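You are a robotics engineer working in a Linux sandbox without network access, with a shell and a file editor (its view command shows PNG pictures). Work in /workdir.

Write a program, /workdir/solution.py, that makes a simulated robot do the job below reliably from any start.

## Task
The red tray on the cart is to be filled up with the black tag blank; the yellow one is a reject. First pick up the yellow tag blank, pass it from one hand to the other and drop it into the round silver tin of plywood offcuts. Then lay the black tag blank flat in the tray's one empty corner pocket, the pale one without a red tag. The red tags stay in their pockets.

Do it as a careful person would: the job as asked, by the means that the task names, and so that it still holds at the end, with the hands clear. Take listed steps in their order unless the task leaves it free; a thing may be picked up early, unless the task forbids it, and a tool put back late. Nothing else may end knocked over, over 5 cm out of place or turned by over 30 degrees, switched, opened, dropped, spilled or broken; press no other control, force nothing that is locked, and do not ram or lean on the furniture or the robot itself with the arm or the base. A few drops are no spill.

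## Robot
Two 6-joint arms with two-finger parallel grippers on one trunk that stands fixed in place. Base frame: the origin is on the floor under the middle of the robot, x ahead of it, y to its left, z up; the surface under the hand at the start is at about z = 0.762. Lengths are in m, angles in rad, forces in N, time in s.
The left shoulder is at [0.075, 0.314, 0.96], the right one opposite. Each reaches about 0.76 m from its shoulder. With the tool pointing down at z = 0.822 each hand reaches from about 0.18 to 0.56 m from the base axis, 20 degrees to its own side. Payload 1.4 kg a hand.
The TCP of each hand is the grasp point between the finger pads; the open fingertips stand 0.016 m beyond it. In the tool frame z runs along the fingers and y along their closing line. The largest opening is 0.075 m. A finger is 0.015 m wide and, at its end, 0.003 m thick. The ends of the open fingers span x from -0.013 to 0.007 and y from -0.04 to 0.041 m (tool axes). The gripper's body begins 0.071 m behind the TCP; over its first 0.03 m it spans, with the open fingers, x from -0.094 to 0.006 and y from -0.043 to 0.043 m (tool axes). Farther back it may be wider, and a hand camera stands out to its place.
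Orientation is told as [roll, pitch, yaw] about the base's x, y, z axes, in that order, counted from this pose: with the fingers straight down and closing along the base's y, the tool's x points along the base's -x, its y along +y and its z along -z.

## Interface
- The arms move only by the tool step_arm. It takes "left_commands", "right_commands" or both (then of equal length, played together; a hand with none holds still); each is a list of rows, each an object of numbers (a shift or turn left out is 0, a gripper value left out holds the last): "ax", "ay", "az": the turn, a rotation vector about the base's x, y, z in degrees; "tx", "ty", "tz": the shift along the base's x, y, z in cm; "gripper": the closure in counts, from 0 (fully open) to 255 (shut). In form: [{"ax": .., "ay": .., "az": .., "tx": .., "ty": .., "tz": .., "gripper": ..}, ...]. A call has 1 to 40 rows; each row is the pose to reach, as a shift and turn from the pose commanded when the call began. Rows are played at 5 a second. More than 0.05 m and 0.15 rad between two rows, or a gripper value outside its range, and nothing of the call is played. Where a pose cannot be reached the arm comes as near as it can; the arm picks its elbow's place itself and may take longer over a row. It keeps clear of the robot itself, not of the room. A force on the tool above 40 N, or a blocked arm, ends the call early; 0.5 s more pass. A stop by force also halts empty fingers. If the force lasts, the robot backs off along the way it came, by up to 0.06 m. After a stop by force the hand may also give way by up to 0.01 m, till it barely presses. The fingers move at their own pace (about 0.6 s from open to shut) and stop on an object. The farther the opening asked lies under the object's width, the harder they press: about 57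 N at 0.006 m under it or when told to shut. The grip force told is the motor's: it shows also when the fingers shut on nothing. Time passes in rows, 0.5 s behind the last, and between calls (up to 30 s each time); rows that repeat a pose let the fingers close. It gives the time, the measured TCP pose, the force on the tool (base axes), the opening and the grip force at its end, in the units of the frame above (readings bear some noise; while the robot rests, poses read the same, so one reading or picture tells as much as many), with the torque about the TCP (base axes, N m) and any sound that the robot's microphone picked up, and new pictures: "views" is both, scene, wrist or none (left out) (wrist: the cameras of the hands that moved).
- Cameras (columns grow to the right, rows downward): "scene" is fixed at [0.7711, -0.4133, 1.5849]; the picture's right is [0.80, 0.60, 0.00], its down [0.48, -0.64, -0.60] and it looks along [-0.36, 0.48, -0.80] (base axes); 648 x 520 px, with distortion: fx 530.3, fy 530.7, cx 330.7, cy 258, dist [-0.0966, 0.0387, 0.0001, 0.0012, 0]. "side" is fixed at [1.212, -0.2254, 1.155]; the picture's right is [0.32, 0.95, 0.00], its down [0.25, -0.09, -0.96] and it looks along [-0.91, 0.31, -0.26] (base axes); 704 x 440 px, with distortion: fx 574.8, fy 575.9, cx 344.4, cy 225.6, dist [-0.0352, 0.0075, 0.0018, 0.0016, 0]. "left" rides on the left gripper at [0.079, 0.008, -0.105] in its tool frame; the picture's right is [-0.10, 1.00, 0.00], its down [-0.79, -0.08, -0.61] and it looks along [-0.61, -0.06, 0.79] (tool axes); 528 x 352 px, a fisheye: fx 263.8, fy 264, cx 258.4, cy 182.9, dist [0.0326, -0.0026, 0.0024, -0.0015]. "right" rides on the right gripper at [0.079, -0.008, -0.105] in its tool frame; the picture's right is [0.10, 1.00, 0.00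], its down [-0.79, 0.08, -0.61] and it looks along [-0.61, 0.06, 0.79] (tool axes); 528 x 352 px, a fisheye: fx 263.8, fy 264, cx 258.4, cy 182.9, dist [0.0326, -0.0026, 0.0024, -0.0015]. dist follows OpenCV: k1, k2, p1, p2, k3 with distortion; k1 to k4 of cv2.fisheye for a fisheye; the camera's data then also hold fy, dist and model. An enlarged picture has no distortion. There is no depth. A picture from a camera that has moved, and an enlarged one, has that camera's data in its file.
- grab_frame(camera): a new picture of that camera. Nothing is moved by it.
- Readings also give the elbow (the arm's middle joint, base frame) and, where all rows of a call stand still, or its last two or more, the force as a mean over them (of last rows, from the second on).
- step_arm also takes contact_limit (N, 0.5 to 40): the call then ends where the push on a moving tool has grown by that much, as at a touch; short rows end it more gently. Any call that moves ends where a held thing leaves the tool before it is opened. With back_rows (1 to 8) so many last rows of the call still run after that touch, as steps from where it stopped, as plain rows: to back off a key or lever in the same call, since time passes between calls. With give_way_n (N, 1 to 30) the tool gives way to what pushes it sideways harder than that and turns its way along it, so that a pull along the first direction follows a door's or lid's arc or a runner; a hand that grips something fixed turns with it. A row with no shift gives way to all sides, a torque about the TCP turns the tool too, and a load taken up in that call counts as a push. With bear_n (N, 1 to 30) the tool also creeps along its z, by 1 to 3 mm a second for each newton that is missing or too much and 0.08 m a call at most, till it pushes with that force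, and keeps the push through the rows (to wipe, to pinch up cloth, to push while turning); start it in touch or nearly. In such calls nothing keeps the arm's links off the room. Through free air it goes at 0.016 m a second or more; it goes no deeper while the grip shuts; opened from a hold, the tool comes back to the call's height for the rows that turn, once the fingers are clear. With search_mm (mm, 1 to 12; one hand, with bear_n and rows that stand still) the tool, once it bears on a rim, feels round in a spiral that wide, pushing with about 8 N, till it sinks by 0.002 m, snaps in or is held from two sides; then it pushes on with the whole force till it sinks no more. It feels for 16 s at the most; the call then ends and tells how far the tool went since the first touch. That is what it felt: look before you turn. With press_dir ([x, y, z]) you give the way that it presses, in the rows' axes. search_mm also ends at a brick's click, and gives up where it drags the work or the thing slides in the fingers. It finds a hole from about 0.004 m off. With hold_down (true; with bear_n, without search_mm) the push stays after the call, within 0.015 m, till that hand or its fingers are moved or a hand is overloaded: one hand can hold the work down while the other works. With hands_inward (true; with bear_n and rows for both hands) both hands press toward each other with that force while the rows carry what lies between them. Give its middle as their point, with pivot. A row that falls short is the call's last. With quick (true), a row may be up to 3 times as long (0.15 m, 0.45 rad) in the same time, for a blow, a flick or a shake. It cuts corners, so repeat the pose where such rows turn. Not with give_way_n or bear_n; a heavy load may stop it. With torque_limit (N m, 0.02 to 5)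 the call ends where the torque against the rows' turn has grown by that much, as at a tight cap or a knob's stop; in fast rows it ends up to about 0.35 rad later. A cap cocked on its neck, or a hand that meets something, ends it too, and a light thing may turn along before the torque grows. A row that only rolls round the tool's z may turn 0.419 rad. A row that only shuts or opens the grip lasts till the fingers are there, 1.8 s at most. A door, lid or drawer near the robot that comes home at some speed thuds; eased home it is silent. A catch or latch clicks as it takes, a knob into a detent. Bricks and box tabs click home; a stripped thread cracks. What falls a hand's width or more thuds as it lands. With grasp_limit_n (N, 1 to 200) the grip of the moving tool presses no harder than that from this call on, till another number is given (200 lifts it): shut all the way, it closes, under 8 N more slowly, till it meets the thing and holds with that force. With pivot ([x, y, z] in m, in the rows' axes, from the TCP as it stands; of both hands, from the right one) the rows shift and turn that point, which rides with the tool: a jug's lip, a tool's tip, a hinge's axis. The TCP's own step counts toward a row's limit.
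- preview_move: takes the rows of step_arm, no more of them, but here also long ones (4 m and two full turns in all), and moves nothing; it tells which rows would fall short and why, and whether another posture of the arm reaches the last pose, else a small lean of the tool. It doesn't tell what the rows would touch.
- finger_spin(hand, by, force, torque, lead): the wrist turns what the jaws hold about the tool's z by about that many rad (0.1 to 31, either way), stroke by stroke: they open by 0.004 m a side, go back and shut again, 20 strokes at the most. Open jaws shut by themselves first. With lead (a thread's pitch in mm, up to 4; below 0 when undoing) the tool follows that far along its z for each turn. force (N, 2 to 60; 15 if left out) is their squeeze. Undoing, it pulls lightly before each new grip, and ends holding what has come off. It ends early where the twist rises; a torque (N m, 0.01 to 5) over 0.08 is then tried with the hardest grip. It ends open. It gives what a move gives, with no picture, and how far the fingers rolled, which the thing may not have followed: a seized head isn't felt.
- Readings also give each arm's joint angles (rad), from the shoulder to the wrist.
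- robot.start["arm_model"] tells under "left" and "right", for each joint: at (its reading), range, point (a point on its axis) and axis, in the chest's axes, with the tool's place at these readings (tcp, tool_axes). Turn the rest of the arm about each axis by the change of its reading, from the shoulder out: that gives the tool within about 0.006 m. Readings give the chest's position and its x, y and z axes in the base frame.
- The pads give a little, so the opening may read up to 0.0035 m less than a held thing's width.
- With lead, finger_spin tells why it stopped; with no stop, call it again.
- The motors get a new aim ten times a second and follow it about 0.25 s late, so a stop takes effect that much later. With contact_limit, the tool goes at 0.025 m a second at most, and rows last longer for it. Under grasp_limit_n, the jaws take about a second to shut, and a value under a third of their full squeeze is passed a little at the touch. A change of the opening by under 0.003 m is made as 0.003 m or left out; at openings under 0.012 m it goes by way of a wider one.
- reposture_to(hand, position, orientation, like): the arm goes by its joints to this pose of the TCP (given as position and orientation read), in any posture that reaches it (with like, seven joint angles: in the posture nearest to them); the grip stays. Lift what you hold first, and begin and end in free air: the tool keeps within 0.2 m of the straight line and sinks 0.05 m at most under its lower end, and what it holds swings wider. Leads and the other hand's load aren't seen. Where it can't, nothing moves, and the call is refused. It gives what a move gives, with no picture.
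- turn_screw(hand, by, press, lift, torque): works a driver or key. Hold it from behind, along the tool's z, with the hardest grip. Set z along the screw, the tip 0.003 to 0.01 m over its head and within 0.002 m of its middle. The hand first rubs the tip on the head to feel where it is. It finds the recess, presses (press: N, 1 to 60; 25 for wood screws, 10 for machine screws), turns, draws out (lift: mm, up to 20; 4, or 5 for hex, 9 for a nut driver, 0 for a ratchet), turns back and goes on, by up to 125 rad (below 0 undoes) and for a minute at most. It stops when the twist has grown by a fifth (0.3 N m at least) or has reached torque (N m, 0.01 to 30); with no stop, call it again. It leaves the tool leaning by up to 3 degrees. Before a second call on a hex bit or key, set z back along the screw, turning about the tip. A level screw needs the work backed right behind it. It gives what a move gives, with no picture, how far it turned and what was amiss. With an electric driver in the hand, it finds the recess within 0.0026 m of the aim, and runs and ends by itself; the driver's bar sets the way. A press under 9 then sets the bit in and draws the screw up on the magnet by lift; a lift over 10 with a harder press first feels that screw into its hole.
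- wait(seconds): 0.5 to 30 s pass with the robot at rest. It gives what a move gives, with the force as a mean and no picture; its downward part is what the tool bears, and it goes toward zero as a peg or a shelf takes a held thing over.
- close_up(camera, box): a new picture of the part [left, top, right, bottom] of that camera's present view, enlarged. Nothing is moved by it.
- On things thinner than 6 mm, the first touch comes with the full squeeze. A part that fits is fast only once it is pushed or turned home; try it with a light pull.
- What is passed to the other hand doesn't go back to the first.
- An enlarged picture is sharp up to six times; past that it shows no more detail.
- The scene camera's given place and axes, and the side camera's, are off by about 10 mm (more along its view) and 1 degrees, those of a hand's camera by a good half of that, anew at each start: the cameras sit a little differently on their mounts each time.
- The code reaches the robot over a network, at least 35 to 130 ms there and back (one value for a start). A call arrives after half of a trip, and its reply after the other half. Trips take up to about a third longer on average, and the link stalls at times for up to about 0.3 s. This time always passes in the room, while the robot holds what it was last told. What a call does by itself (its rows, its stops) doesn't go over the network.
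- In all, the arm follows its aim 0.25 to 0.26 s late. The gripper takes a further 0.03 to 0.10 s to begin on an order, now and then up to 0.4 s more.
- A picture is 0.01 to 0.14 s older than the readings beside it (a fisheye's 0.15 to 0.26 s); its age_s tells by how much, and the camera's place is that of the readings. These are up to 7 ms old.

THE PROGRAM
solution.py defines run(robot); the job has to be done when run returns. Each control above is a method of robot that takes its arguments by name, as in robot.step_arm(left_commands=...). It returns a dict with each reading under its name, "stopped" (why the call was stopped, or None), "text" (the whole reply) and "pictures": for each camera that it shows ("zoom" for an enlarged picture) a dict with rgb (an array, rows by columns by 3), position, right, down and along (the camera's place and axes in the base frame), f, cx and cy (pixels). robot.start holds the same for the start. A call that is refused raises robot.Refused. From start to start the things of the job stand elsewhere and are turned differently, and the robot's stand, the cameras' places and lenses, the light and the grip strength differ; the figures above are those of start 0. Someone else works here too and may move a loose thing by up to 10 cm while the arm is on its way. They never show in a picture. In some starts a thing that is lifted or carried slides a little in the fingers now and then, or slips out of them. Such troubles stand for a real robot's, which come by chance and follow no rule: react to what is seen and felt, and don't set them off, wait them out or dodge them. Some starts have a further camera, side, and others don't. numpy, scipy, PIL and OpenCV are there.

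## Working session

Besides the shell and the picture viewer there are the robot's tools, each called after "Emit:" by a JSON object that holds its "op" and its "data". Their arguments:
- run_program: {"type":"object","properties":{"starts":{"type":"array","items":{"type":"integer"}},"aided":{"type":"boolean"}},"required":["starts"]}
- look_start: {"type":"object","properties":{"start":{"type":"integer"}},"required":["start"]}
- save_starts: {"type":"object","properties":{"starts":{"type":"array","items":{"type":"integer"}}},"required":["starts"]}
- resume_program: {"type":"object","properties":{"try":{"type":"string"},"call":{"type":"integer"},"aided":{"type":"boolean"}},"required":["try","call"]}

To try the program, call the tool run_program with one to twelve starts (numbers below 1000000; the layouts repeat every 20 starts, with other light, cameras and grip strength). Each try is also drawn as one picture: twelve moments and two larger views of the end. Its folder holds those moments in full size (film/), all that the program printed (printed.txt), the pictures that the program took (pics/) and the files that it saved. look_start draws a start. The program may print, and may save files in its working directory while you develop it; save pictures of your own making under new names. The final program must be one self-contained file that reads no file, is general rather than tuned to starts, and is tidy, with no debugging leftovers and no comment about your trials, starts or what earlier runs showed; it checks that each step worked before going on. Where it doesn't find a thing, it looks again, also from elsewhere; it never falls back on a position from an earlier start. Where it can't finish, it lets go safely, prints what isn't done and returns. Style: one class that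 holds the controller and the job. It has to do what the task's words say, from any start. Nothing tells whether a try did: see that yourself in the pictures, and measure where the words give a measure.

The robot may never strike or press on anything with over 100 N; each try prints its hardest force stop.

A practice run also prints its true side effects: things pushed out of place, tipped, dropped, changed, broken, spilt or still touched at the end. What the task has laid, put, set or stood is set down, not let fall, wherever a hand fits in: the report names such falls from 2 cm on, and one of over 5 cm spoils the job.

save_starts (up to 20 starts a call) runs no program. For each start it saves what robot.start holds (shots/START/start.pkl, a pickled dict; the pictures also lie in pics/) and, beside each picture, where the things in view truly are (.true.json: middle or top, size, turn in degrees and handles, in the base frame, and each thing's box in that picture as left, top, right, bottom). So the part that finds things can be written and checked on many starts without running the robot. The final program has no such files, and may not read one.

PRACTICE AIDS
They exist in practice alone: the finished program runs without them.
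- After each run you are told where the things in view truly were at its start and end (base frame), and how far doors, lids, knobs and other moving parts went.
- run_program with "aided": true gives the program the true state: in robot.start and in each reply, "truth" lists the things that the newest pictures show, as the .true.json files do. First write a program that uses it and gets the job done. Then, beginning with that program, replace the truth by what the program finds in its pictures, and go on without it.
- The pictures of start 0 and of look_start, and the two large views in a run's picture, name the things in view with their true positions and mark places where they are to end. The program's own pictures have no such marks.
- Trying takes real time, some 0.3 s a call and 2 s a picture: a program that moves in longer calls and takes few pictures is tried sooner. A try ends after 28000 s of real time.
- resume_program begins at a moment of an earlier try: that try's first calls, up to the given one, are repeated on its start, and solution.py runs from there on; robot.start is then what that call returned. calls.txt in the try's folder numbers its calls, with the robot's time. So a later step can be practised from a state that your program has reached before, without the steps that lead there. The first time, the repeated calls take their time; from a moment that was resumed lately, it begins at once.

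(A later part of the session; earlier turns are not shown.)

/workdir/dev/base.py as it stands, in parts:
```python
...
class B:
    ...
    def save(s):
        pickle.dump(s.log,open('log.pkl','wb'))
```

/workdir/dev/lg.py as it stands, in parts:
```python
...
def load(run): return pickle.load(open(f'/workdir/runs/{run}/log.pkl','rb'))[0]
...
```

```bash
cd /workdir && sed -n 1,40p solution.py; sed -n 155,262p solution.py; sed -n 305,425p solution.py
```

```text
"""Yellow tag blank: hand to hand and into the tin. Black tag blank: into the tray's empty pocket.

The arms' readings are off by millimetres and degrees, so the fixed cameras only show where to go.
All fine work is steered by the hand cameras: what such a camera sees is kept in the base frame as
that hand reads it, and is measured again as the hand comes nearer.
"""
import contextlib
import itertools

import cv2
import numpy as np
from scipy.ndimage import map_coordinates
from scipy.spatial.transform import Rotation

HANDS = ("left", "right")
SIDE = {"left": 1, "right": -1}
JOINTS = [0, 1, 3, 4, 5, 6]             # the entries of a joint reading that move
X, Y, Z = np.eye(3)
DOWN = np.diag([-1.0, 1.0, -1.0])       # tool axes at zero roll, pitch and yaw
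HALF_TURN = np.diag([-1.0, -1.0, 1.0, 1.0])

# Sizes in metres. The frame of a tag or of the tray lies in its top face, with x towards its front end.
TOP = 0.762
TAG_L, TAG_W, TAG_T = 0.074, 0.046, 0.003
TRAY_L, TRAY_W, TRAY_T = 0.345, 0.257, 0.007
POCKET_L, POCKET_W = 0.077, 0.049
POCKETS = [(x, y) for x in (-0.124, -0.0413, 0.0413, 0.124) for y in (-0.0935, -0.0385, 0.0385, 0.0935)]
CORNERS = [(x, y) for x in (-0.124, 0.124) for y in (-0.0935, 0.0935)]
BEVEL = 0.0002                          # the bare rim round a tag's coloured face
TIN_R, TIN_H = 0.06, 0.07
OPENING = 0.075
TIP_Z, TIP_FRONT, TIP_BACK = 0.016, 0.006, -0.004    # the flat end of a finger, in the tool frame
TIP_PLAY = 0.002                        # a fingertip touches a surface when it looks this high over it
CARRY = 0.013                           # how high a tag is lifted at first, and the black one carried
LEANS = np.radians([0, 5, -5, 10, -10, 15, -15, 20, -20, 25, -25, 30])


# ---------------------------------------------------------------- geometry

def rot(vector):
    seen = cv2.remap(view["free"], pixels, None, cv2.INTER_NEAREST) > 0.5
    return colours.astype(np.float32), seen, grid


def redness(rgb):
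    return rgb[..., 0].astype(np.float32) - rgb[..., 1]


def yellowness(rgb):
    return np.minimum(rgb[..., 0], rgb[..., 1]).astype(np.float32) - rgb[..., 2]


def shades(rgb):
    """Red and green on a scale that makes edges in the shade as strong as those in the light."""
    return 70 * np.log(rgb[..., :2].astype(np.float32) + 30)


def is_yellow(rgb):
    top = rgb[..., :2].max(-1).astype(np.float32)
    return (yellowness(rgb) > 0.1 * top + 8) & (np.abs(redness(rgb)) < 0.75 * yellowness(rgb))


def is_red(rgb):
    excess = rgb[..., 0].astype(np.float32) - 1.1 * rgb[..., 1:].max(-1)
    return np.clip((excess - 12) / 30, 0, 1) * (yellowness(rgb) < 0.4 * redness(rgb))


def surroundings(image):
    return cv2.medianBlur(image.clip(0, 255).astype(np.uint8), 75).astype(np.float32)


def stencil(shapes, yaw, step):
    """An image of turned rectangles, given as (corners, value), with its origin in the middle."""
    turned = [(corners @ rot(Z * yaw).T / step, value) for corners, value in shapes]
    half = np.ceil(np.max([np.abs(corners[:, :2]).max(0) for corners, _ in turned], 0)).astype(int)
    image = np.zeros((2 * half[1] + 1, 2 * half[0] + 1), np.float32)
    for corners, value in turned:
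        cv2.fillConvexPoly(image, np.round((corners[:, :2] + half) * 16).astype(np.int32), value, shift=4)
    return image


def correlate(image, kernel):
    return cv2.filter2D(image.astype(np.float32), -1, kernel, borderType=cv2.BORDER_CONSTANT)


def best_place(score, degrees, plane, grid):
    """The pose on a plane where score(yaw), an image over the grid, is highest, and that score."""
    best = (-np.inf, None)
    for yaw in np.radians(np.arange(0, 180, degrees)):
        scores = score(yaw)
        cell = np.unravel_index(scores.argmax(), scores.shape)
        if scores[cell] > best[0]:
            best = (float(scores[cell]), plane @ lying(*grid[cell], yaw))
    return best[1], best[0]


def spot_tag(view, colour, plane, half):
    """The rough pose on a plane of the yellow or black tag, or of the pale pocket; else None."""
    step = 0.002
    rgb, seen, grid = plan_view(view, plane, half, step)
    tint = redness(rgb) / (rgb[..., 0] + 20)        # a red tag keeps some of it even in glare
    neutral, level = np.clip(1 - 10 * tint, 0, 1), rgb.max(-1)
    if colour == "yellow":
        faint = np.clip((yellowness(rgb) - surroundings(yellowness(rgb)) - 6) / 8, 0, 1)
        inside = outside = seen * np.maximum(is_yellow(rgb), faint * (level > 180) * (tint < 0.06))
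    elif colour == "pale":
        inside, outside = neutral * (level > 75), ~seen | (neutral > 0)
    else:
        shade = level / (surroundings(level) + 1)
        dark = np.clip((0.9 - shade) / 0.25, 0, 1) * (1 - is_red(rgb))
        shining = neutral * (shade < 1) * (cv2.blur(neutral, (60, 60)) < 0.48)
        inside = outside = seen * np.maximum(dark, shining)

    def score(yaw):
        body = stencil([(outline(TAG_L - 0.004, TAG_W - 0.004), 1)], yaw, step)
        ring = stencil([(outline(TAG_L + 0.028, TAG_W + 0.028), 1),
                        (outline(TAG_L + 0.008, TAG_W + 0.008), 0)], yaw, step)
        return (correlate(seen * (inside + np.minimum(2.0 * inside - 1, 0)), body) / body.sum()
                + 1.5 * (correlate(1.0 - outside, ring) / ring.sum() - 1))

    pose, value = best_place(score, 4, plane, grid)
    return pose if value > 0.4 else None


def spot_held(view, guess):
    """Rough poses of the yellow tag in the air: the guess, tilted in several ways, laid over the yellow patch."""
    def middle_and_length(mask):
        pixels = np.argwhere(mask)[:, ::-1]
        return pixels.mean(0), np.sqrt(np.linalg.eigvalsh(np.cov(pixels.T))[1])

    mask = cv2.morphologyEx((is_yellow(view["rgb"]) * view["free"]).astype(np.uint8), cv2.MORPH_OPEN, np.ones((5, 5)))
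    count, labels, stats, _ = cv2.connectedComponentsWithStats(mask)
    if count < 2:
        return []
    middle, length = middle_and_length(labels == 1 + stats[1:, cv2.CC_STAT_AREA].argmax())
    poses, eye = [], view["pose"][:3, 3]
    for tilt in [(0, 0, 0), *(0.14 * np.eye(3)), *(-0.14 * np.eye(3))]:
        pose = guess @ frame(axes=rot(tilt))
        corners = project(view, apply(pose, outline(TAG_L, TAG_W))).round().astype(np.int32)
        drawn = cv2.fillConvexPoly(np.zeros_like(mask), corners, 1)
        if drawn.sum() > 50:
            now, span = middle_and_length(drawn)
            swing = rot(np.cross(sight_line(view, now), sight_line(view, middle)))
            poses += [frame(eye + swing @ (pose[:3, 3] - eye) * scale, pose[:3, :3])
                      for scale in (1, np.clip(span / length, 0.88, 1.12))]
    return poses


    if len(grey) < 500:
        return np.ones(3)
    return 1 / np.median(grey / grey.mean(1, keepdims=True), 0)


def find_edges(view, image, pose, edges, reach, least, kind):
    """The image's edges within reach of a model's edge points.

    kind tells which is meant: the steepest "fall" outwards or, in an image of several layers, the
    steepest "change" or the "first" clear one.
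    """
    points, normals = edges
    pixels = project(view, apply(pose, points))
    along = project(view, apply(pose, points + 1e-4 * np.cross(normals, Z))) - pixels
    outward = project(view, apply(pose, points + 1e-4 * normals)) - pixels
    across = np.c_[along[:, 1], -along[:, 0]] / (np.linalg.norm(along, axis=1, keepdims=True) + 1e-12)
    scale = (across * outward).sum(1) * 1e4
    across, scale = across * np.sign(scale)[:, None], np.abs(scale)
    shown = sample(view["free"], pixels) > 0.99
    if not shown.any():
        return shown, shown, pixels, across, scale
    span = np.clip(reach * scale, 2, 90)[:, None]
    steps = np.arange(-int(span[shown].max()) - 2.0, int(span[shown].max()) + 3)
    lines = pixels[:, None] + steps[:, None] * across[:, None]
    profiles = np.array([sample(layer, lines, np.nan) for layer in cv2.split(image)])
    falls, steps = np.nan_to_num(profiles[..., :-2] - profiles[..., 2:]), steps[1:-1]
    fall = falls[0] if kind == "fall" else np.linalg.norm(falls, axis=0)
    if kind == "first":
        merit = np.minimum(fall, 12) * (1 - 0.2 * steps / span)
    else:
        merit = fall * (1 - 0.6 * (steps / span) ** 2)
    merit = (merit * (np.abs(steps) <= span))[:, 1:-1] * (fall[:, 1:-1] >= np.maximum(fall[:, :-2], fall[:, 2:]))
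    rows, peak = np.arange(len(points)), merit.argmax(1) + 1
    a, b, c = (fall[rows, peak + k] for k in (-1, 0, 1))
    offset = steps[peak] + np.clip(0.5 * (a - c) / np.minimum(a - 2 * b + c, -1e-6), -1, 1)
    found = pixels + offset[:, None] * across
    good = shown & (merit.max(1) > least) & (sample(view["free"], found) > 0.99)
    return shown, good, found, across, scale


def fit_edges(view, image, pose, edges, reaches, slack, least=6.0, kind="fall"):
    """Moves a model until its edges lie on those of the image.

    slack tells how far the given pose may be off: along and about its own three axes. Returns the
    new pose, and which edge points are in sight and which of them lie on an edge.
    """
    image = cv2.GaussianBlur(image, (0, 0), 0.8)
    start, change, stiffness = pose, np.zeros(6), 1 / np.square(slack)

    def posed(twist):
        return start @ frame(twist[:3], rot(twist[3:]))

    for reach in reaches:
        shown, good, found, across, scale = find_edges(view, image, posed(change), edges, reach, least, kind)
        if good.sum() < 20:
            return pose, shown, good & False

        def misses(twist):
            pixels = project(view, apply(posed(twist), edges[0][good]))
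            return ((pixels - found[good]) * across[good]).sum(1)

        width = max(1.0, 0.5 * reach * np.median(scale[good]))
        miss = misses(change)
        slope = np.array([(misses(change + nudge) - miss) / 1e-5 for nudge in np.eye(6) * 1e-5]).T
        for _ in range(4):
            weight = 0.1 / (1 + (miss / width) ** 2) ** 2
            step = np.linalg.solve(slope.T @ (slope * weight[:, None]) + np.diag(stiffness),
                                   -slope.T @ (weight * miss) - stiffness * change)
            change, miss = change + step, miss + slope @ step
    good[good] = np.abs(miss) < np.maximum(1.0, 0.0004 * scale[good])
    return posed(change), shown, good


def fit_tag(view, colour, *guesses, fixed=False):
    """The exact pose of a tag that is near one of the guesses, or None. A fixed guess is only checked."""
    image, kind = (yellowness(view["rgb"]), "fall") if colour == "yellow" else (shades(view["rgb"]), "first")
    slack, reaches = np.array((0.02, 0.02, 0.02, 0.1, 0.1, 0.2)), (0.008, 0.004, 0.002, 0.001, 0.001)
    if fixed:
        slack, reaches = slack * 1e-5, reaches[-1:]
    fits = [fit_edges(view, image, guess, TAG_EDGES, reaches, slack, 3.0, kind) for guess in guesses]
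    if not fits:
        return None
    pose, shown, good = max(fits, key=lambda fit: fit[2].sum())
    sides = [TAG_EDGES[1] @ normal > 0.5 for normal in (X, Y, -X, -Y)]
    fair = good.sum() > 0.65 * shown.sum() and all(good[side].sum() > (15 if fixed else 8) for side in sides)
    return pose if fair else None


def fit_tray(view, guess, span=0.007):
    """The exact pose of the tray, or None. Its ribs are alike, so shifts of the guess up to span are tried."""
    image, slack, reaches = redness(view["rgb"]), (0.02, 0.02, 0.02, 0.1, 0.1, 0.1), (0.004, 0.003, 0.002, 0.001, 0.001)
    best = fit_edges(view, image, guess, TRAY_EDGES, reaches, slack)
    for way, most in ((Y, span), (X, span), (Y, 0.007)):
        shifts = [sign * size for size in np.arange(0.007, most + 0.001, 0.007) for sign in (1, -1)]
        fits = [fit_edges(view, image, best[0] @ frame(way * shift), TRAY_EDGES, reaches, slack) for shift in shifts]
        best = max([best] + fits, key=lambda fit: fit[2].sum())
    pose, shown, good = best
    ways = [np.abs(TRAY_EDGES[1] @ normal) > 0.5 for normal in (X, Y)]
    fair = all(good[way].sum() > max(25, 0.4 * shown[way].sum()) for way in ways)
    return pose if fair else None


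def fit_tin(view, *guesses):
    """The exact pose of the tin's rim, or None. Each guess is tried nearer, farther and shifted, too."""
    image, eye = shades(view["rgb"]), view["pose"][:3, 3]
    slack, reaches = (0.02, 0.02, 0.02, 0.1, 0.1, 0.001), (0.01, 0.006, 0.004, 0.002, 0.001)
    starts = [frame(eye + (guess[:3, 3] - eye) * scale + shift, guess[:3, :3]) for guess in guesses
              for scale in (1, 0.94, 1.06) for shift in 0.007 * np.array([0 * X, X, Y, -X, -Y])]
    fits = [fit_edges(view, image, start, RIM_EDGES, reaches, slack, 4.0, "change") for start in starts]
    fits = [fit for fit in fits if fit[0][2, 3] > TOP + TIN_H / 3]      # a lower circle is its foot
    if not fits:
        return None
    pose, shown, good = max(fits, key=lambda fit: fit[2].sum())
    fair = good.sum() > max(50, 0.7 * shown.sum()) and pose[2, 2] > 0.96
    return pose if fair else None


def same_way(pose, like):
    """The pose, or its twin after half a turn, whichever points more like another one."""
    return pose if pose[:3, 0] @ like[:3, 0] >= 0 else pose @ HALF_TURN
```

```bash
cd /workdir && sed -n 654,978p solution.py
```

```text
    def view(self, camera, picture):
        """A picture with its colours balanced, its camera's pose put right and the own hand masked."""
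        view = dict(picture, pose=camera_pose(picture), free=np.ones(picture["rgb"].shape[:2], np.float32),
                    rgb=(picture["rgb"] * self.gains[camera]).astype(np.float32))
        if camera in HANDS:
            view["tool"] = self.tool(camera)
            view["pose"] = view["tool"] @ self.mount_error[camera] @ self.mount[camera]
            for part in hand_parts(self.opening(camera)):
                self.hide(view, apply(view["tool"], part))
        return view

    @staticmethod
    def hide(view, points):
        pixels = project(view, points)
        hull = cv2.convexHull(pixels[pixels[:, 0] > -1e4].clip(-5000, 5000).astype(np.int32))
        if hull is not None:
            cv2.fillConvexPoly(view["free"], hull, 0)
            cv2.polylines(view["free"], [hull], True, 0, 2 + int(view["f"] / 150))

    def look(self, camera):
        return self.view(camera, self.robot.grab_frame(camera=camera)["pictures"][camera])

    def look_at(self, hand, points):
        """An enlarged picture from a hand's camera that takes in these points."""
        lens = dict(self.lenses[hand], pose=self.tool(hand) @ self.mount_error[hand] @ self.mount[hand])
        height, width = lens["rgb"].shape[:2]
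        pixels = project(lens, points)
        low = np.clip(pixels.min(0), (90, 10), (width - 150, height - 70))
        high = np.clip(pixels.max(0), low + 50, (width - 90, height - 10))
        box = np.r_[low, high].round().astype(int).tolist()
        return self.view(hand, self.robot.close_up(camera=hand, box=box)["pictures"]["zoom"])

    def calibrate(self, hand):
        """Finds where a hand's camera truly sits, from its fingertips when shut and when open."""
        window = apply(self.tool(hand), outline(0.03, 0.125, z=TIP_Z))
        self.grip(hand, 0)
        shut = self.look_at(hand, window)
        self.grip(hand, OPENING)
        wide = self.look_at(hand, window)
        half = self.opening(hand) / 2 + 0.00165
        tips = np.array([(TIP_FRONT, y, TIP_Z) for y in (-half, 0, half)])
        pairs = ((wide, shut), (shut, wide), (wide, shut))
        pixels = [finger_end(*pair, apply(pair[0]["tool"], tip)) for pair, tip in zip(pairs, tips)]
        if any(pixel is None for pixel in pixels):
            return False
        lines = np.array([view["tool"][:3, :3].T @ sight_line(view, pixel) for (view, _), pixel in zip(pairs, pixels)])
        eye = (self.mount_error[hand] @ self.mount[hand])[:3, 3]
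        system = np.vstack([np.c_[np.cross(line, np.eye(3)).T, np.cross(line, np.cross(lines[1], tip - tips[1]))]
                            for line, tip in zip(lines, tips)])
        wanted = np.concatenate([np.cross(line, tip - eye) for line, tip in zip(lines, tips)])
        answer = np.linalg.lstsq(system, wanted, rcond=None)[0]
        residue = np.abs(system @ answer - wanted).max()
        if residue > 0.00035 or np.linalg.norm(answer[:3]) > 0.035 or abs(answer[3]) > 0.04:
            return False
        turn = rot(lines[1] * answer[3])
        self.mount_error[hand] = frame(eye + answer[:3] - turn @ eye, turn) @ self.mount_error[hand]
        return True

    # ------------------------------------------------------------ finding things

    def outlooks(self, hands):
        """Views of the cart from ever more places: the fixed cameras, then these hands' cameras."""
        for camera in ("scene", "side"):
            if camera in self.lenses:
                yield self.look(camera)
        for y in (0.33, 0.14, 0.48):
            for hand in hands:
                self.rise(hand)
                self.travel(**{hand: frame((0.36, y * SIDE[hand], 0.98), rot(-Y * 0.3) @ DOWN)})
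                view = self.look(hand)
                self.park(hand)
                yield view

    def tray_sightings(self, hands):
        for view in self.outlooks(hands):
            tray = spot_tray(view)
            if tray is not None:
                yield view, tray if self.tray is None else same_way(tray, self.tray)

    def tin_sightings(self, hands):
        for view in self.outlooks(hands):
            tin = spot_tin(view, (0.47, 0, TOP + TIN_H), (0.25, 0.7))
            if tin is not None:
                self.tin = tin
                yield tin

    def tag_sightings(self, colour, hands):
        """Rough poses of a tag and, along with the black one, of the tray."""
        if colour == "yellow":
            searches = ((view, None, lying(0.47, 0, TOP), (0.3, 0.8)) for view in self.outlooks(hands))
        else:
            searches = ((view, tray, tray, (0.3, 0.26)) for view, tray in self.tray_sightings(hands))
        for view, tray, surface, half in searches:
            tag = spot_tag(view, colour, surface @ frame(Z * TAG_T), half)
            if tag is not None:
                yield tag, tray

    def see_tag(self, hand, colour, guess):
        """Measures a tag that should be where it was last seen."""
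        return fit_tag(self.look_at(hand, apply(guess, outline(TAG_L + 0.03, TAG_W + 0.04))), colour, guess)

    def seek_tag(self, hand, colour, guess):
        """Measures a tag that may lie a hand's width from the guess. Returns the picture, too."""
        view = self.look_at(hand, apply(guess, outline(0.24, 0.24)))
        rough = [spot_tag(view, colour, moved(guess, Z * up), 0.18) for up in (0, -0.02, 0.02)]
        rough = [same_way(tag, guess) for tag in rough if tag is not None]
        return view, fit_tag(view, colour, *rough)

    def see_tin(self, hand, guess):
        """Measures the tin, first where it should be and then round about. Returns the picture, too."""
        view = self.look_at(hand, apply(guess, outline(0.22, 0.22)))
        tin = fit_tin(view, guess)
        if tin is None:
            rough = [spot_tin(view, guess[:3, 3] + Z * up, 0.14) for up in np.arange(-0.042, 0.043, 0.014)]
            tin = fit_tin(view, *[frame(pose[:3, 3], guess[:3, :3]) for pose in rough if pose is not None])
        return view, tin

    def see_tray(self, hand, guess, tag):
        """Measures the tray round the black tag."""
        view = self.look_at(hand, apply(tag, outline(0.15, 0.14)))
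        self.hide(view, apply(tag, outline(TAG_L + 0.004, TAG_W + 0.003)))
        return fit_tray(view, guess, 0.014)

    def see_both(self, hand, tray, tag):
        """Measures the tray and the black tag that lies on it; None for both if either is missed."""
        tag = self.see_tag(hand, "black", tag)
        tray = None if tag is None else self.see_tray(hand, tray, tag)
        return (None, None) if tray is None else (tray, tag)

    def pocket(self, tray, like):
        """The pose of the empty pocket's mouth, pointing the way that is nearer to a tag's."""
        return same_way(tray @ frame((*self.corner, 0)), like)

    def find_pocket(self):
        """Finds the tray, and which of its corners is the empty one."""
        self.tray = next(self.tray_sightings(HANDS), (None, None))[1]
        if self.tray is None:
            raise RuntimeError("the tray was not found")
        for view in self.outlooks(HANDS):
            patch = spot_tag(view, "pale", self.tray, (0.24, 0.2))
            for corner in CORNERS if patch is not None else ():
                if np.linalg.norm((inv(self.tray) @ patch)[:2, 3] - corner) < 0.07:
                    self.corner = corner
                    return
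        raise RuntimeError("the tray's empty pocket was not found")

    def prepare(self):
        """Gets an overview, and calibrates both hand cameras over a part of the cart that is bright."""
        self.park(*HANDS)
        self.find_pocket()
        if next(self.tin_sightings(HANDS), None) is None:
            raise RuntimeError("the tin was not found")
        for hand in HANDS:
            spots = [np.array((x, y * SIDE[hand], 0.95)) for y in (0.32, 0.2, 0.44, 0.1) for x in (0.38, 0.33)]
            spots.sort(key=lambda spot: np.linalg.norm((spot + 0.1 * X - self.tin[:3, 3])[:2]) < 0.18)
            for spot in spots:
                self.travel(**{hand: frame(spot, DOWN)})
                if self.calibrate(hand):
                    break
            else:
                raise RuntimeError(f"the {hand} camera does not show the fingertips clearly")
            self.park(hand)

    # ------------------------------------------------------------ picking a tag up

    def crowding(self, pose):
        """How far the gripper, at this pose, would reach into the space round the tin."""
        points = apply(inv(self.tin) @ pose, np.vstack(hand_parts(0.03) + hand_parts(0.06)))
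        return max(0, np.minimum(TIN_R + 0.015 - np.hypot(*points.T[:2]), 0.01 - points[:, 2]).max())

    def choose_grasp(self, hands, *places):
        """The grasp, a hand and a lean, that reaches a tag at all these places most easily; or None.

        With it comes the tag's pose at the first place, with the end under the camera as its front.
        """
        options = []
        for hand, facing in itertools.product(hands, (np.eye(4), HALF_TURN)):
            for lean in LEANS:
                poses = [moved(grasp_pose(place @ facing, lean), Z * up) for place in places for up in (0, 0.045)]
                room = self.room(hand, *poses)
                crowding = max(map(self.crowding, poses))
                if room > 0.03:
                    cost = abs(lean) + 3 * max(0, 0.15 - room) - 0.05 * room + 20 * crowding
                    options.append((cost, len(options), (hand, lean), places[0] @ facing))
                if room > 0.15 and crowding == 0:
                    break
        return min(options)[2:] if options else None

    def plan_grasp(self, hand, hands, tag, tray):
        """Chooses a grasp, by the hand at work if it can be, that takes the black tag at least half-way."""
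        pocket = None if tray is None else self.pocket(tray, tag)
        for places in [[tag]] if tray is None else [[tag, pocket], [tag, midway(tag, pocket)]]:
            choice = (hand and self.choose_grasp([hand], *places)) or self.choose_grasp(hands, *places)
            if choice:
                return choice
        return None, tag

    def approach(self, colour, hands):
        """Brings one of these hands over a tag.

        Returns the grasp, the tag's pose as that hand sees it and, for the black tag, the tray's.
        """
        for tag, tray in self.tag_sightings(colour, hands):
            hand = None
            for _ in range(5):
                grasp, tag = self.plan_grasp(hand, hands, tag, tray)
                if grasp is None:
                    break
                pose = grasp_pose(tag, grasp[1])
                shift, turn = gap(self.tool(grasp[0]), pose)
                if hand == grasp[0] and np.linalg.norm(turn) < 0.35 and np.linalg.norm(shift) < 0.17:
                    return grasp, tag, tray
                if hand not in (None, grasp[0]):
                    self.park(hand)
                hand, guess = grasp[0], tag
                self.hover(hand, pose, 0.1)
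                view, tag = self.seek_tag(hand, colour, guess)
                if tag is not None and tray is not None:
                    self.hide(view, apply(tag, outline(TAG_L + 0.006, TAG_W + 0.004)))
                    stayed = np.linalg.norm(gap(guess, tag)[0][:2]) < 0.06
                    tray = fit_tray(view, tag @ inv(guess) @ tray, 0.021) if stayed else None
                    tag = None if tray is None else tag
                if tag is None:
                    break
            if hand is not None:
                self.park(hand)
        raise RuntimeError(f"the {colour} tag blank was not found within reach")

    def close_in(self, colour, tag, grasp, height):
        """Brings the fingertips to this height over a tag's surface, and true above it. Returns its pose, or None."""
        hand, lean = grasp
        for _ in range(4):
            guess = self.advance(hand, grasp_pose(tag @ frame(Z * height), lean), tag, 0.0012 + 0.05 * height)
            tag = None if guess is None else self.see_tag(hand, colour, guess)
            if tag is None and guess is not None and height > 0.01:
                tag = self.seek_tag(hand, colour, guess)[1]
            if tag is None:
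                return None
            pose = grasp_pose(tag @ frame(Z * height), lean)
            shift, turn = gap(self.tool(hand), pose)
            aside = np.linalg.norm(shift @ tag[:3, :2])
            if aside < 0.004 + 0.15 * height:
                return tag
            if aside > 0.002 + 1.1 * height or np.linalg.norm(turn) > 0.35 or self.room(hand, pose) < 0:
                return None
        return None

    def touch_down(self, colour, tag, grasp, opening, above=0.0):
        """Sets the fingertips down beside a tag, or on it, measuring it anew at each stage. Returns its pose."""
        hand, lean = grasp
        for height in (0.045, 0.016, 0.004):
            if height < 0.01:
                self.grip(hand, opening, 2)
            elif self.tool(hand)[2, 3] < grasp_pose(tag, lean)[2, 3] + height - 0.005:
                continue
            tag = self.close_in(colour, tag, grasp, above + height)
            if tag is None:
                return None
        stalled = 0.0
        for _ in range(10):
            shift, turn = gap(self.tool(hand), grasp_pose(tag @ frame(Z * above), lean))
            along, across = np.abs(shift @ tag[:3, :2])
            if along > 0.01 or across > 0.0055:
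                return None
            if shift[2] > -0.0001 or stalled > 0.004 - 3 * shift[2]:
                break
            before = self.tool(hand)[2, 3]
            sideways = shift * (1, 1, 0) * (max(along, across) > 0.002)
            self.nudge(hand, sideways + Z * (shift[2] - 0.0015), turn * (np.linalg.norm(turn) > 0.02), 0.004)
            stalled = stalled + 0.0015 - shift[2] if before - self.tool(hand)[2, 3] < 0.0005 else 0.0
            tag = self.see_tag(hand, colour, tag)
            if tag is None:
                return None
        return tag

    def holds_edges(self, hand):
        return abs(self.opening(hand) - TAG_W + 0.001) < 0.004

    def holds_faces(self, hand):
        return 0.001 < self.opening(hand) < 2 * TAG_T

    def holds_tag(self, hand):
        return self.holds_edges(hand) or self.holds_faces(hand)

    def in_hand(self, hand, colour, held, trusted=True):
        """Looks how a tag sits between the fingers, for it may have slid; None if it is not there."""
        if not self.holds_edges(hand):
            return None
        guess = self.tool(hand) @ held
        view = self.look_at(hand, apply(guess, outline(TAG_L + 0.03, TAG_W + 0.04)))
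        if trusted and fit_tag(view, colour, guess, fixed=True) is not None:
            return held
        tag = fit_tag(view, colour, *[guess @ frame(X * shift, rot(Y * tilt))
                                      for shift in (0, -0.01, 0.01) for tilt in (0, -0.25, 0.25, -0.5, 0.5)])
        return None if tag is None else inv(self.tool(hand)) @ tag

    def lift(self, colour, tag, grasp):
        """Grips a lying tag and lifts it a little. Returns its pose in the tool and where it lay, or None."""
        hand = grasp[0]
        tag = self.touch_down(colour, tag, grasp, 0.058)
        if tag is not None:
            self.nudge(hand, Z * 0.001)
            self.grip(hand, 0, 6)
            held = self.in_hand(hand, colour, inv(self.tool(hand)) @ tag, False)
            if held is not None:
                self.reach(hand, moved(self.tool(hand), Z * CARRY), step=0.008)
                held = self.in_hand(hand, colour, held, False)
            if held is not None and np.linalg.norm((self.tool(hand) @ held)[:3, 3] - tag[:3, 3]) > 0.4 * CARRY:
                return held, tag
        self.let_go(hand)
        return None

    def let_go(self, hand):
        """Sets down what a hand may hold, opens it and parks it."""
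        for _ in range(3 if self.holds_tag(hand) else 0):
            self.nudge(hand, Z * (TOP - 0.02 - self.tool(hand)[2, 3]), step=0.01, contact_limit=8)
            if self.tool(hand)[2, 3] < TOP + 0.07:      # a stop higher up may be the joints' friction
                break
        self.grip(hand, min(OPENING, self.opening(hand) + 0.012), 3)
        self.rise(hand)
        self.grip(hand, OPENING, 2)
        self.park(hand)

    # ------------------------------------------------------------ the yellow tag
```

```bash
cd /workdir && sed -n 1076,1234p solution.py; ls runs/026_start319/pics | grep png | tr '\n' ' '
```

```text
            self.park(hand)
        raise RuntimeError("the tin was not found")

    def yellow_in_tin(self, hand, held):
        """Looks into the tin from above, and parks the hand."""
        self.rise(hand, 0.94)
        self.grip(hand, OPENING, 1)
        self.hover(hand, self.drop_pose(hand, held, self.tin), 0.13)
        view, tin = self.see_tin(hand, self.tin)
        self.park(hand)
        if tin is None:
            return False
        rgb, seen, grid = plan_view(view, tin @ frame(-Z * (TIN_H - 0.01)), 0.05, 0.001)
        area = np.sum(seen * is_yellow(rgb) * (np.linalg.norm(grid, axis=-1) < 0.05)) * 1e-6
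        return area > 0.3 * TAG_L * TAG_W

    def yellow_astray(self):
        """Whether a fixed camera shows the yellow tag outside the tin."""
        return any(np.linalg.norm(gap(tag, self.tin)[0][:2]) > TIN_R for tag, _ in self.tag_sightings("yellow", ()))

    def reject_yellow(self):
        """Picks the yellow tag up, passes it on and drops it into the tin. Once passed, it stays with that hand."""
        taker = None
        for _ in range(8):
            grasp, tag, _ = self.approach("yellow", [taker] if taker else HANDS)
            lifted = self.lift("yellow", tag, grasp)
            if lifted is None:
                continue
            held = lifted[0]
            if taker is None:
                other = HANDS[1 - HANDS.index(grasp[0])]
                held = self.hand_over(grasp[0], other, held)
                if held is None:
                    continue
                taker = other
            released = self.drop_in_tin(taker, held)
            if self.yellow_in_tin(taker, held) or (released and not self.yellow_astray()):
                return
        raise RuntimeError("the yellow tag blank kept slipping")

    # ------------------------------------------------------------ the black tag

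    def carry_to_pocket(self, hand, tray, held):
        """Steers the held tag, low over the tray, to just above the pocket. Returns the tray's pose, or None.

        It aims a little away from the camera, in whose slanting view the tag's front end seems to have more room.
        """
        tips = [(x, y * TAG_W / 2, TIP_Z) for x in (TIP_BACK, TIP_FRONT) for y in (-1, 1)]
        for step in range(16):
            held = self.in_hand(hand, "black", held)
            if held is None:
                return None
            tag = self.tool(hand) @ held
            tray = self.see_tray(hand, tray, tag)
            if tray is None:
                return None
            pocket = self.pocket(tray, tag) @ frame(-X * 0.0003)
            low = max(TAG_T, TIP_PLAY - apply(inv(held), tips)[:, 2].min()) + 0.001
            wanted = 0.0008 - 0.0001 * max(0, step - 8)

            def ready():
                margin, heights = seating(pocket, self.tool(hand) @ held)
                return margin > wanted and heights.mean() < low + 0.0015

            if ready():
                break
            margin = seating(pocket, tag)[0]
            if margin < -0.004:
                shift, turn = gap(tag, pocket @ frame(Z * (low + (0.004 if margin > -0.04 else CARRY))))
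                share = min(1, 0.045 / np.linalg.norm(shift), 0.4 / np.linalg.norm(turn))
                tray = self.advance(hand, moved(tag, shift * share, turn * share) @ inv(held), tray, 0.002)
                if tray is None:
                    return None
                continue
            for _ in range(6):
                shift, turn = gap(self.tool(hand), pocket @ frame(Z * low) @ inv(held))
                if not self.nudge(hand, 0.7 * shift, 0.7 * turn) or ready():
                    break
        return tray

    def needs_regrip(self, grasp, tray, tag):
        """Whether a tag should be laid down half-way, as this grasp misses the pocket or brushes the tin there."""
        pose = grasp_pose(self.pocket(self.tray, tag), grasp[1])
        cramped = self.room(grasp[0], pose) < 0 or self.crowding(pose) > 0.012
        return cramped and np.linalg.norm(gap(tag, self.pocket(tray, tag))[0]) > 0.1

    def draw_in(self, grasp, tray, tag):
        """Sets the fingertips on a tag that rests on the pocket's edge, and slides it home."""
        hand = grasp[0]
        seen = self.touch_down("black", tag, grasp, 0.02, TAG_T)
        if seen is None:
            return
        tray, tag = seen @ inv(tag) @ tray, seen
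        for _ in range(10):
            tray, tag = self.see_both(hand, tray, tag)
            if tray is None or self.seated(tray, tag):
                return
            shift, turn = gap(tag, self.pocket(tray, tag))
            shift += 0.03 * (tag[:3, 2] - tray[:3, 2])      # and downhill
            self.nudge(hand, shift * (1, 1, 0) * min(1.5, 0.005 / np.linalg.norm(shift)), turn * Z, 0.004)

    def seated(self, tray, tag):
        """Whether a tag lies flat in the pocket. Its front end is seen best, and so judged most closely."""
        margin, heights = seating(self.pocket(tray, tag), tag)
        return margin > -0.0008 and heights.max() < 0.0023 and heights[1:3].mean() < 0.001

    def fill_tray(self):
        """Lays the black tag into the empty pocket, and looks that it lies flat in there."""
        for _ in range(6):
            grasp, tag, tray = self.approach("black", HANDS)
            hand = grasp[0]
            if seating(self.pocket(tray, tag), tag)[0] < -0.012:
                lifted = self.lift("black", tag, grasp)
                if lifted is None:
                    continue
                held, lay = lifted
                tray = lay @ inv(tag) @ tray
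                if self.needs_regrip(grasp, tray, lay):
                    self.advance(hand, midway(lay, self.pocket(tray, lay)) @ frame(Z * CARRY) @ inv(held), tray)
                    self.let_go(hand)
                    continue
                tray = self.carry_to_pocket(hand, tray, held)
                if tray is None:
                    self.let_go(hand)
                    continue
                tag = self.pocket(tray, self.tool(hand) @ held)
                self.grip(hand, 0.054, 3)
            for _ in range(3):
                shown = self.advance(hand, grasp_pose(tag @ frame(Z * 0.025), grasp[1]), tray)
                if shown is None:
                    break
                self.grip(hand, OPENING, 2)
                tray, tag = self.see_both(hand, shown, shown @ inv(tray) @ tag)
                if tray is None or seating(self.pocket(tray, tag), tag)[0] < -0.015:
                    break
                if self.seated(tray, tag):
                    self.park(hand)
                    return
                self.draw_in(grasp, tray, tag)
            self.let_go(hand)
        raise RuntimeError("the black tag blank would not go into the pocket")

    def run(self):
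        undone = ["the yellow tag blank is not in the tin", "the black tag blank is not in its pocket"]
        try:
            self.prepare()
            for step in (self.reject_yellow, self.fill_tray):
                step()
                undone.pop(0)
            print("Done: the yellow tag blank is in the tin, and the black one lies in the tray's corner pocket.")
        except Exception as why:        # whatever the cause, the hands let go safely
            print(f"Not done: {' and '.join(undone)} ({why}).")
            for hand in HANDS:
                with contextlib.suppress(RuntimeError, self.robot.Refused):
                    self.let_go(hand)


def run(robot):
    TagJob(robot).run()
000_left.png 000_right.png 000_scene.png 000_side.png 002_scene.png 003_scene.png 004_scene.png 008_zoom.png 010_zoom.png 015_zoom.png 018_zoom.png 021_zoom.png 024_zoom.png 026_scene.png 029_zoom.png 031_zoom.png 033_zoom.png 040_zoom.png 042_zoom.png 044_zoom.png 047_zoom.png 049_zoom.png 051_zoom.png 053_zoom.png 055_zoom.png 057_zoom.png 061_zoom.png 064_zoom.png 069_zoom.png 075_zoom.png 077_zoom.png 079_zoom.png 095_zoom.png 099_zoom.png 101_zoom.png 103_zoom.png 109_zoom.png 112_scene.png 115_zoom.png 120_zoom.png 122_zoom.png 129_zoom.png 131_zoom.png 133_zoom.png 136_zoom.png 138_zoom.png 140_zoom.png 143_zoom.png 148_zoom.png 158_scene.png 161_zoom.png 163_zoom.png 167_zoom.png 169_zoom.png 172_zoom.png 175_side.png 178_zoom.png 180_zoom.png 183_zoom.png 185_zoom.png 188_zoom.png 192_left.png 196_right.png 200_zoom.png 202_zoom.png 205_zoom.png 208_zoom.png 213_zoom.png 215_zoom.png 217_zoom.png 219_zoom.png 223_zoom.png 226_zoom.png 227_zoom.png 228_zoom.png 231_zoom.png 232_zoom.png 234_zoom.png 235_zoom.png 243_scene.png 245_zoom.png 251_zoom.png 252_zoom.png 253_zoom.png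 260_zoom.png 262_zoom.png 264_zoom.png 266_zoom.png 268_zoom.png 270_zoom.png 271_zoom.png 272_zoom.png 274_zoom.png 275_zoom.png 277_zoom.png 278_zoom.png 280_zoom.png 281_zoom.png 283_zoom.png 284_zoom.png 286_zoom.png 287_zoom.png 289_zoom.png 290_zoom.png 294_zoom.png 295_zoom.png 
```

```bash
cd /workdir && python3 - <<'E'
from PIL import Image, ImageDraw
import json
d='runs/026_start319/pics/'
names=['148_zoom','158_scene','161_zoom','163_zoom','167_zoom','169_zoom','172_zoom','175_side','178_zoom','180_zoom','183_zoom','185_zoom','188_zoom','192_left','196_right','200_zoom']
W=380
im=Image.new('RGB',(W*4,W*4))
for i,n in enumerate(names):
    p=Image.open(d+n+'.png').convert('RGB'); p.thumbnail((W,W))
    ImageDraw.Draw(p).text((4,4),n,fill=(0,255,0))
    im.paste(p,((i%4)*W,(i//4)*W))
    try:
        j=json.load(open(d+n+'.json')); print(n,[round(v,3) for v in j['position']],[round(v,2) for v in j['along']])
    except Exception as e: print(n,e)
im.save('dev/v319.png')
E
```

```text
148_zoom [0.538, 0.032, 0.923] [0.08, -0.32, -0.94]
158_scene [0.595, 0.605, 1.607] [-0.22, -0.64, -0.74]
161_zoom [0.548, -0.186, 0.943] [-0.05, 0.92, -0.4]
163_zoom [0.511, 0.001, 0.98] [0.09, -0.6, -0.8]
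167_zoom [0.536, -0.201, 0.951] [-0.09, 0.85, -0.52]
169_zoom [0.511, 0.002, 0.984] [0.09, -0.59, -0.8]
172_zoom [0.536, -0.201, 0.949] [-0.1, 0.85, -0.52]
175_side [1.179, -0.344, 1.145] [-0.9, 0.36, -0.25]
178_zoom [0.535, -0.188, 0.967] [-0.05, 0.84, -0.55]
180_zoom [0.513, 0.002, 0.985] [0.09, -0.59, -0.8]
183_zoom [0.536, -0.193, 0.959] [-0.1, 0.8, -0.59]
185_zoom [0.511, 0.002, 0.983] [0.09, -0.6, -0.8]
188_zoom [0.536, -0.201, 0.95] [-0.1, 0.85, -0.52]
192_left [0.248, 0.334, 1.049] [0.82, -0.07, -0.57]
196_right [0.256, -0.341, 1.059] [0.81, 0.06, -0.59]
200_zoom [0.515, -0.183, 0.997] [-0.12, 0.59, -0.8]
```

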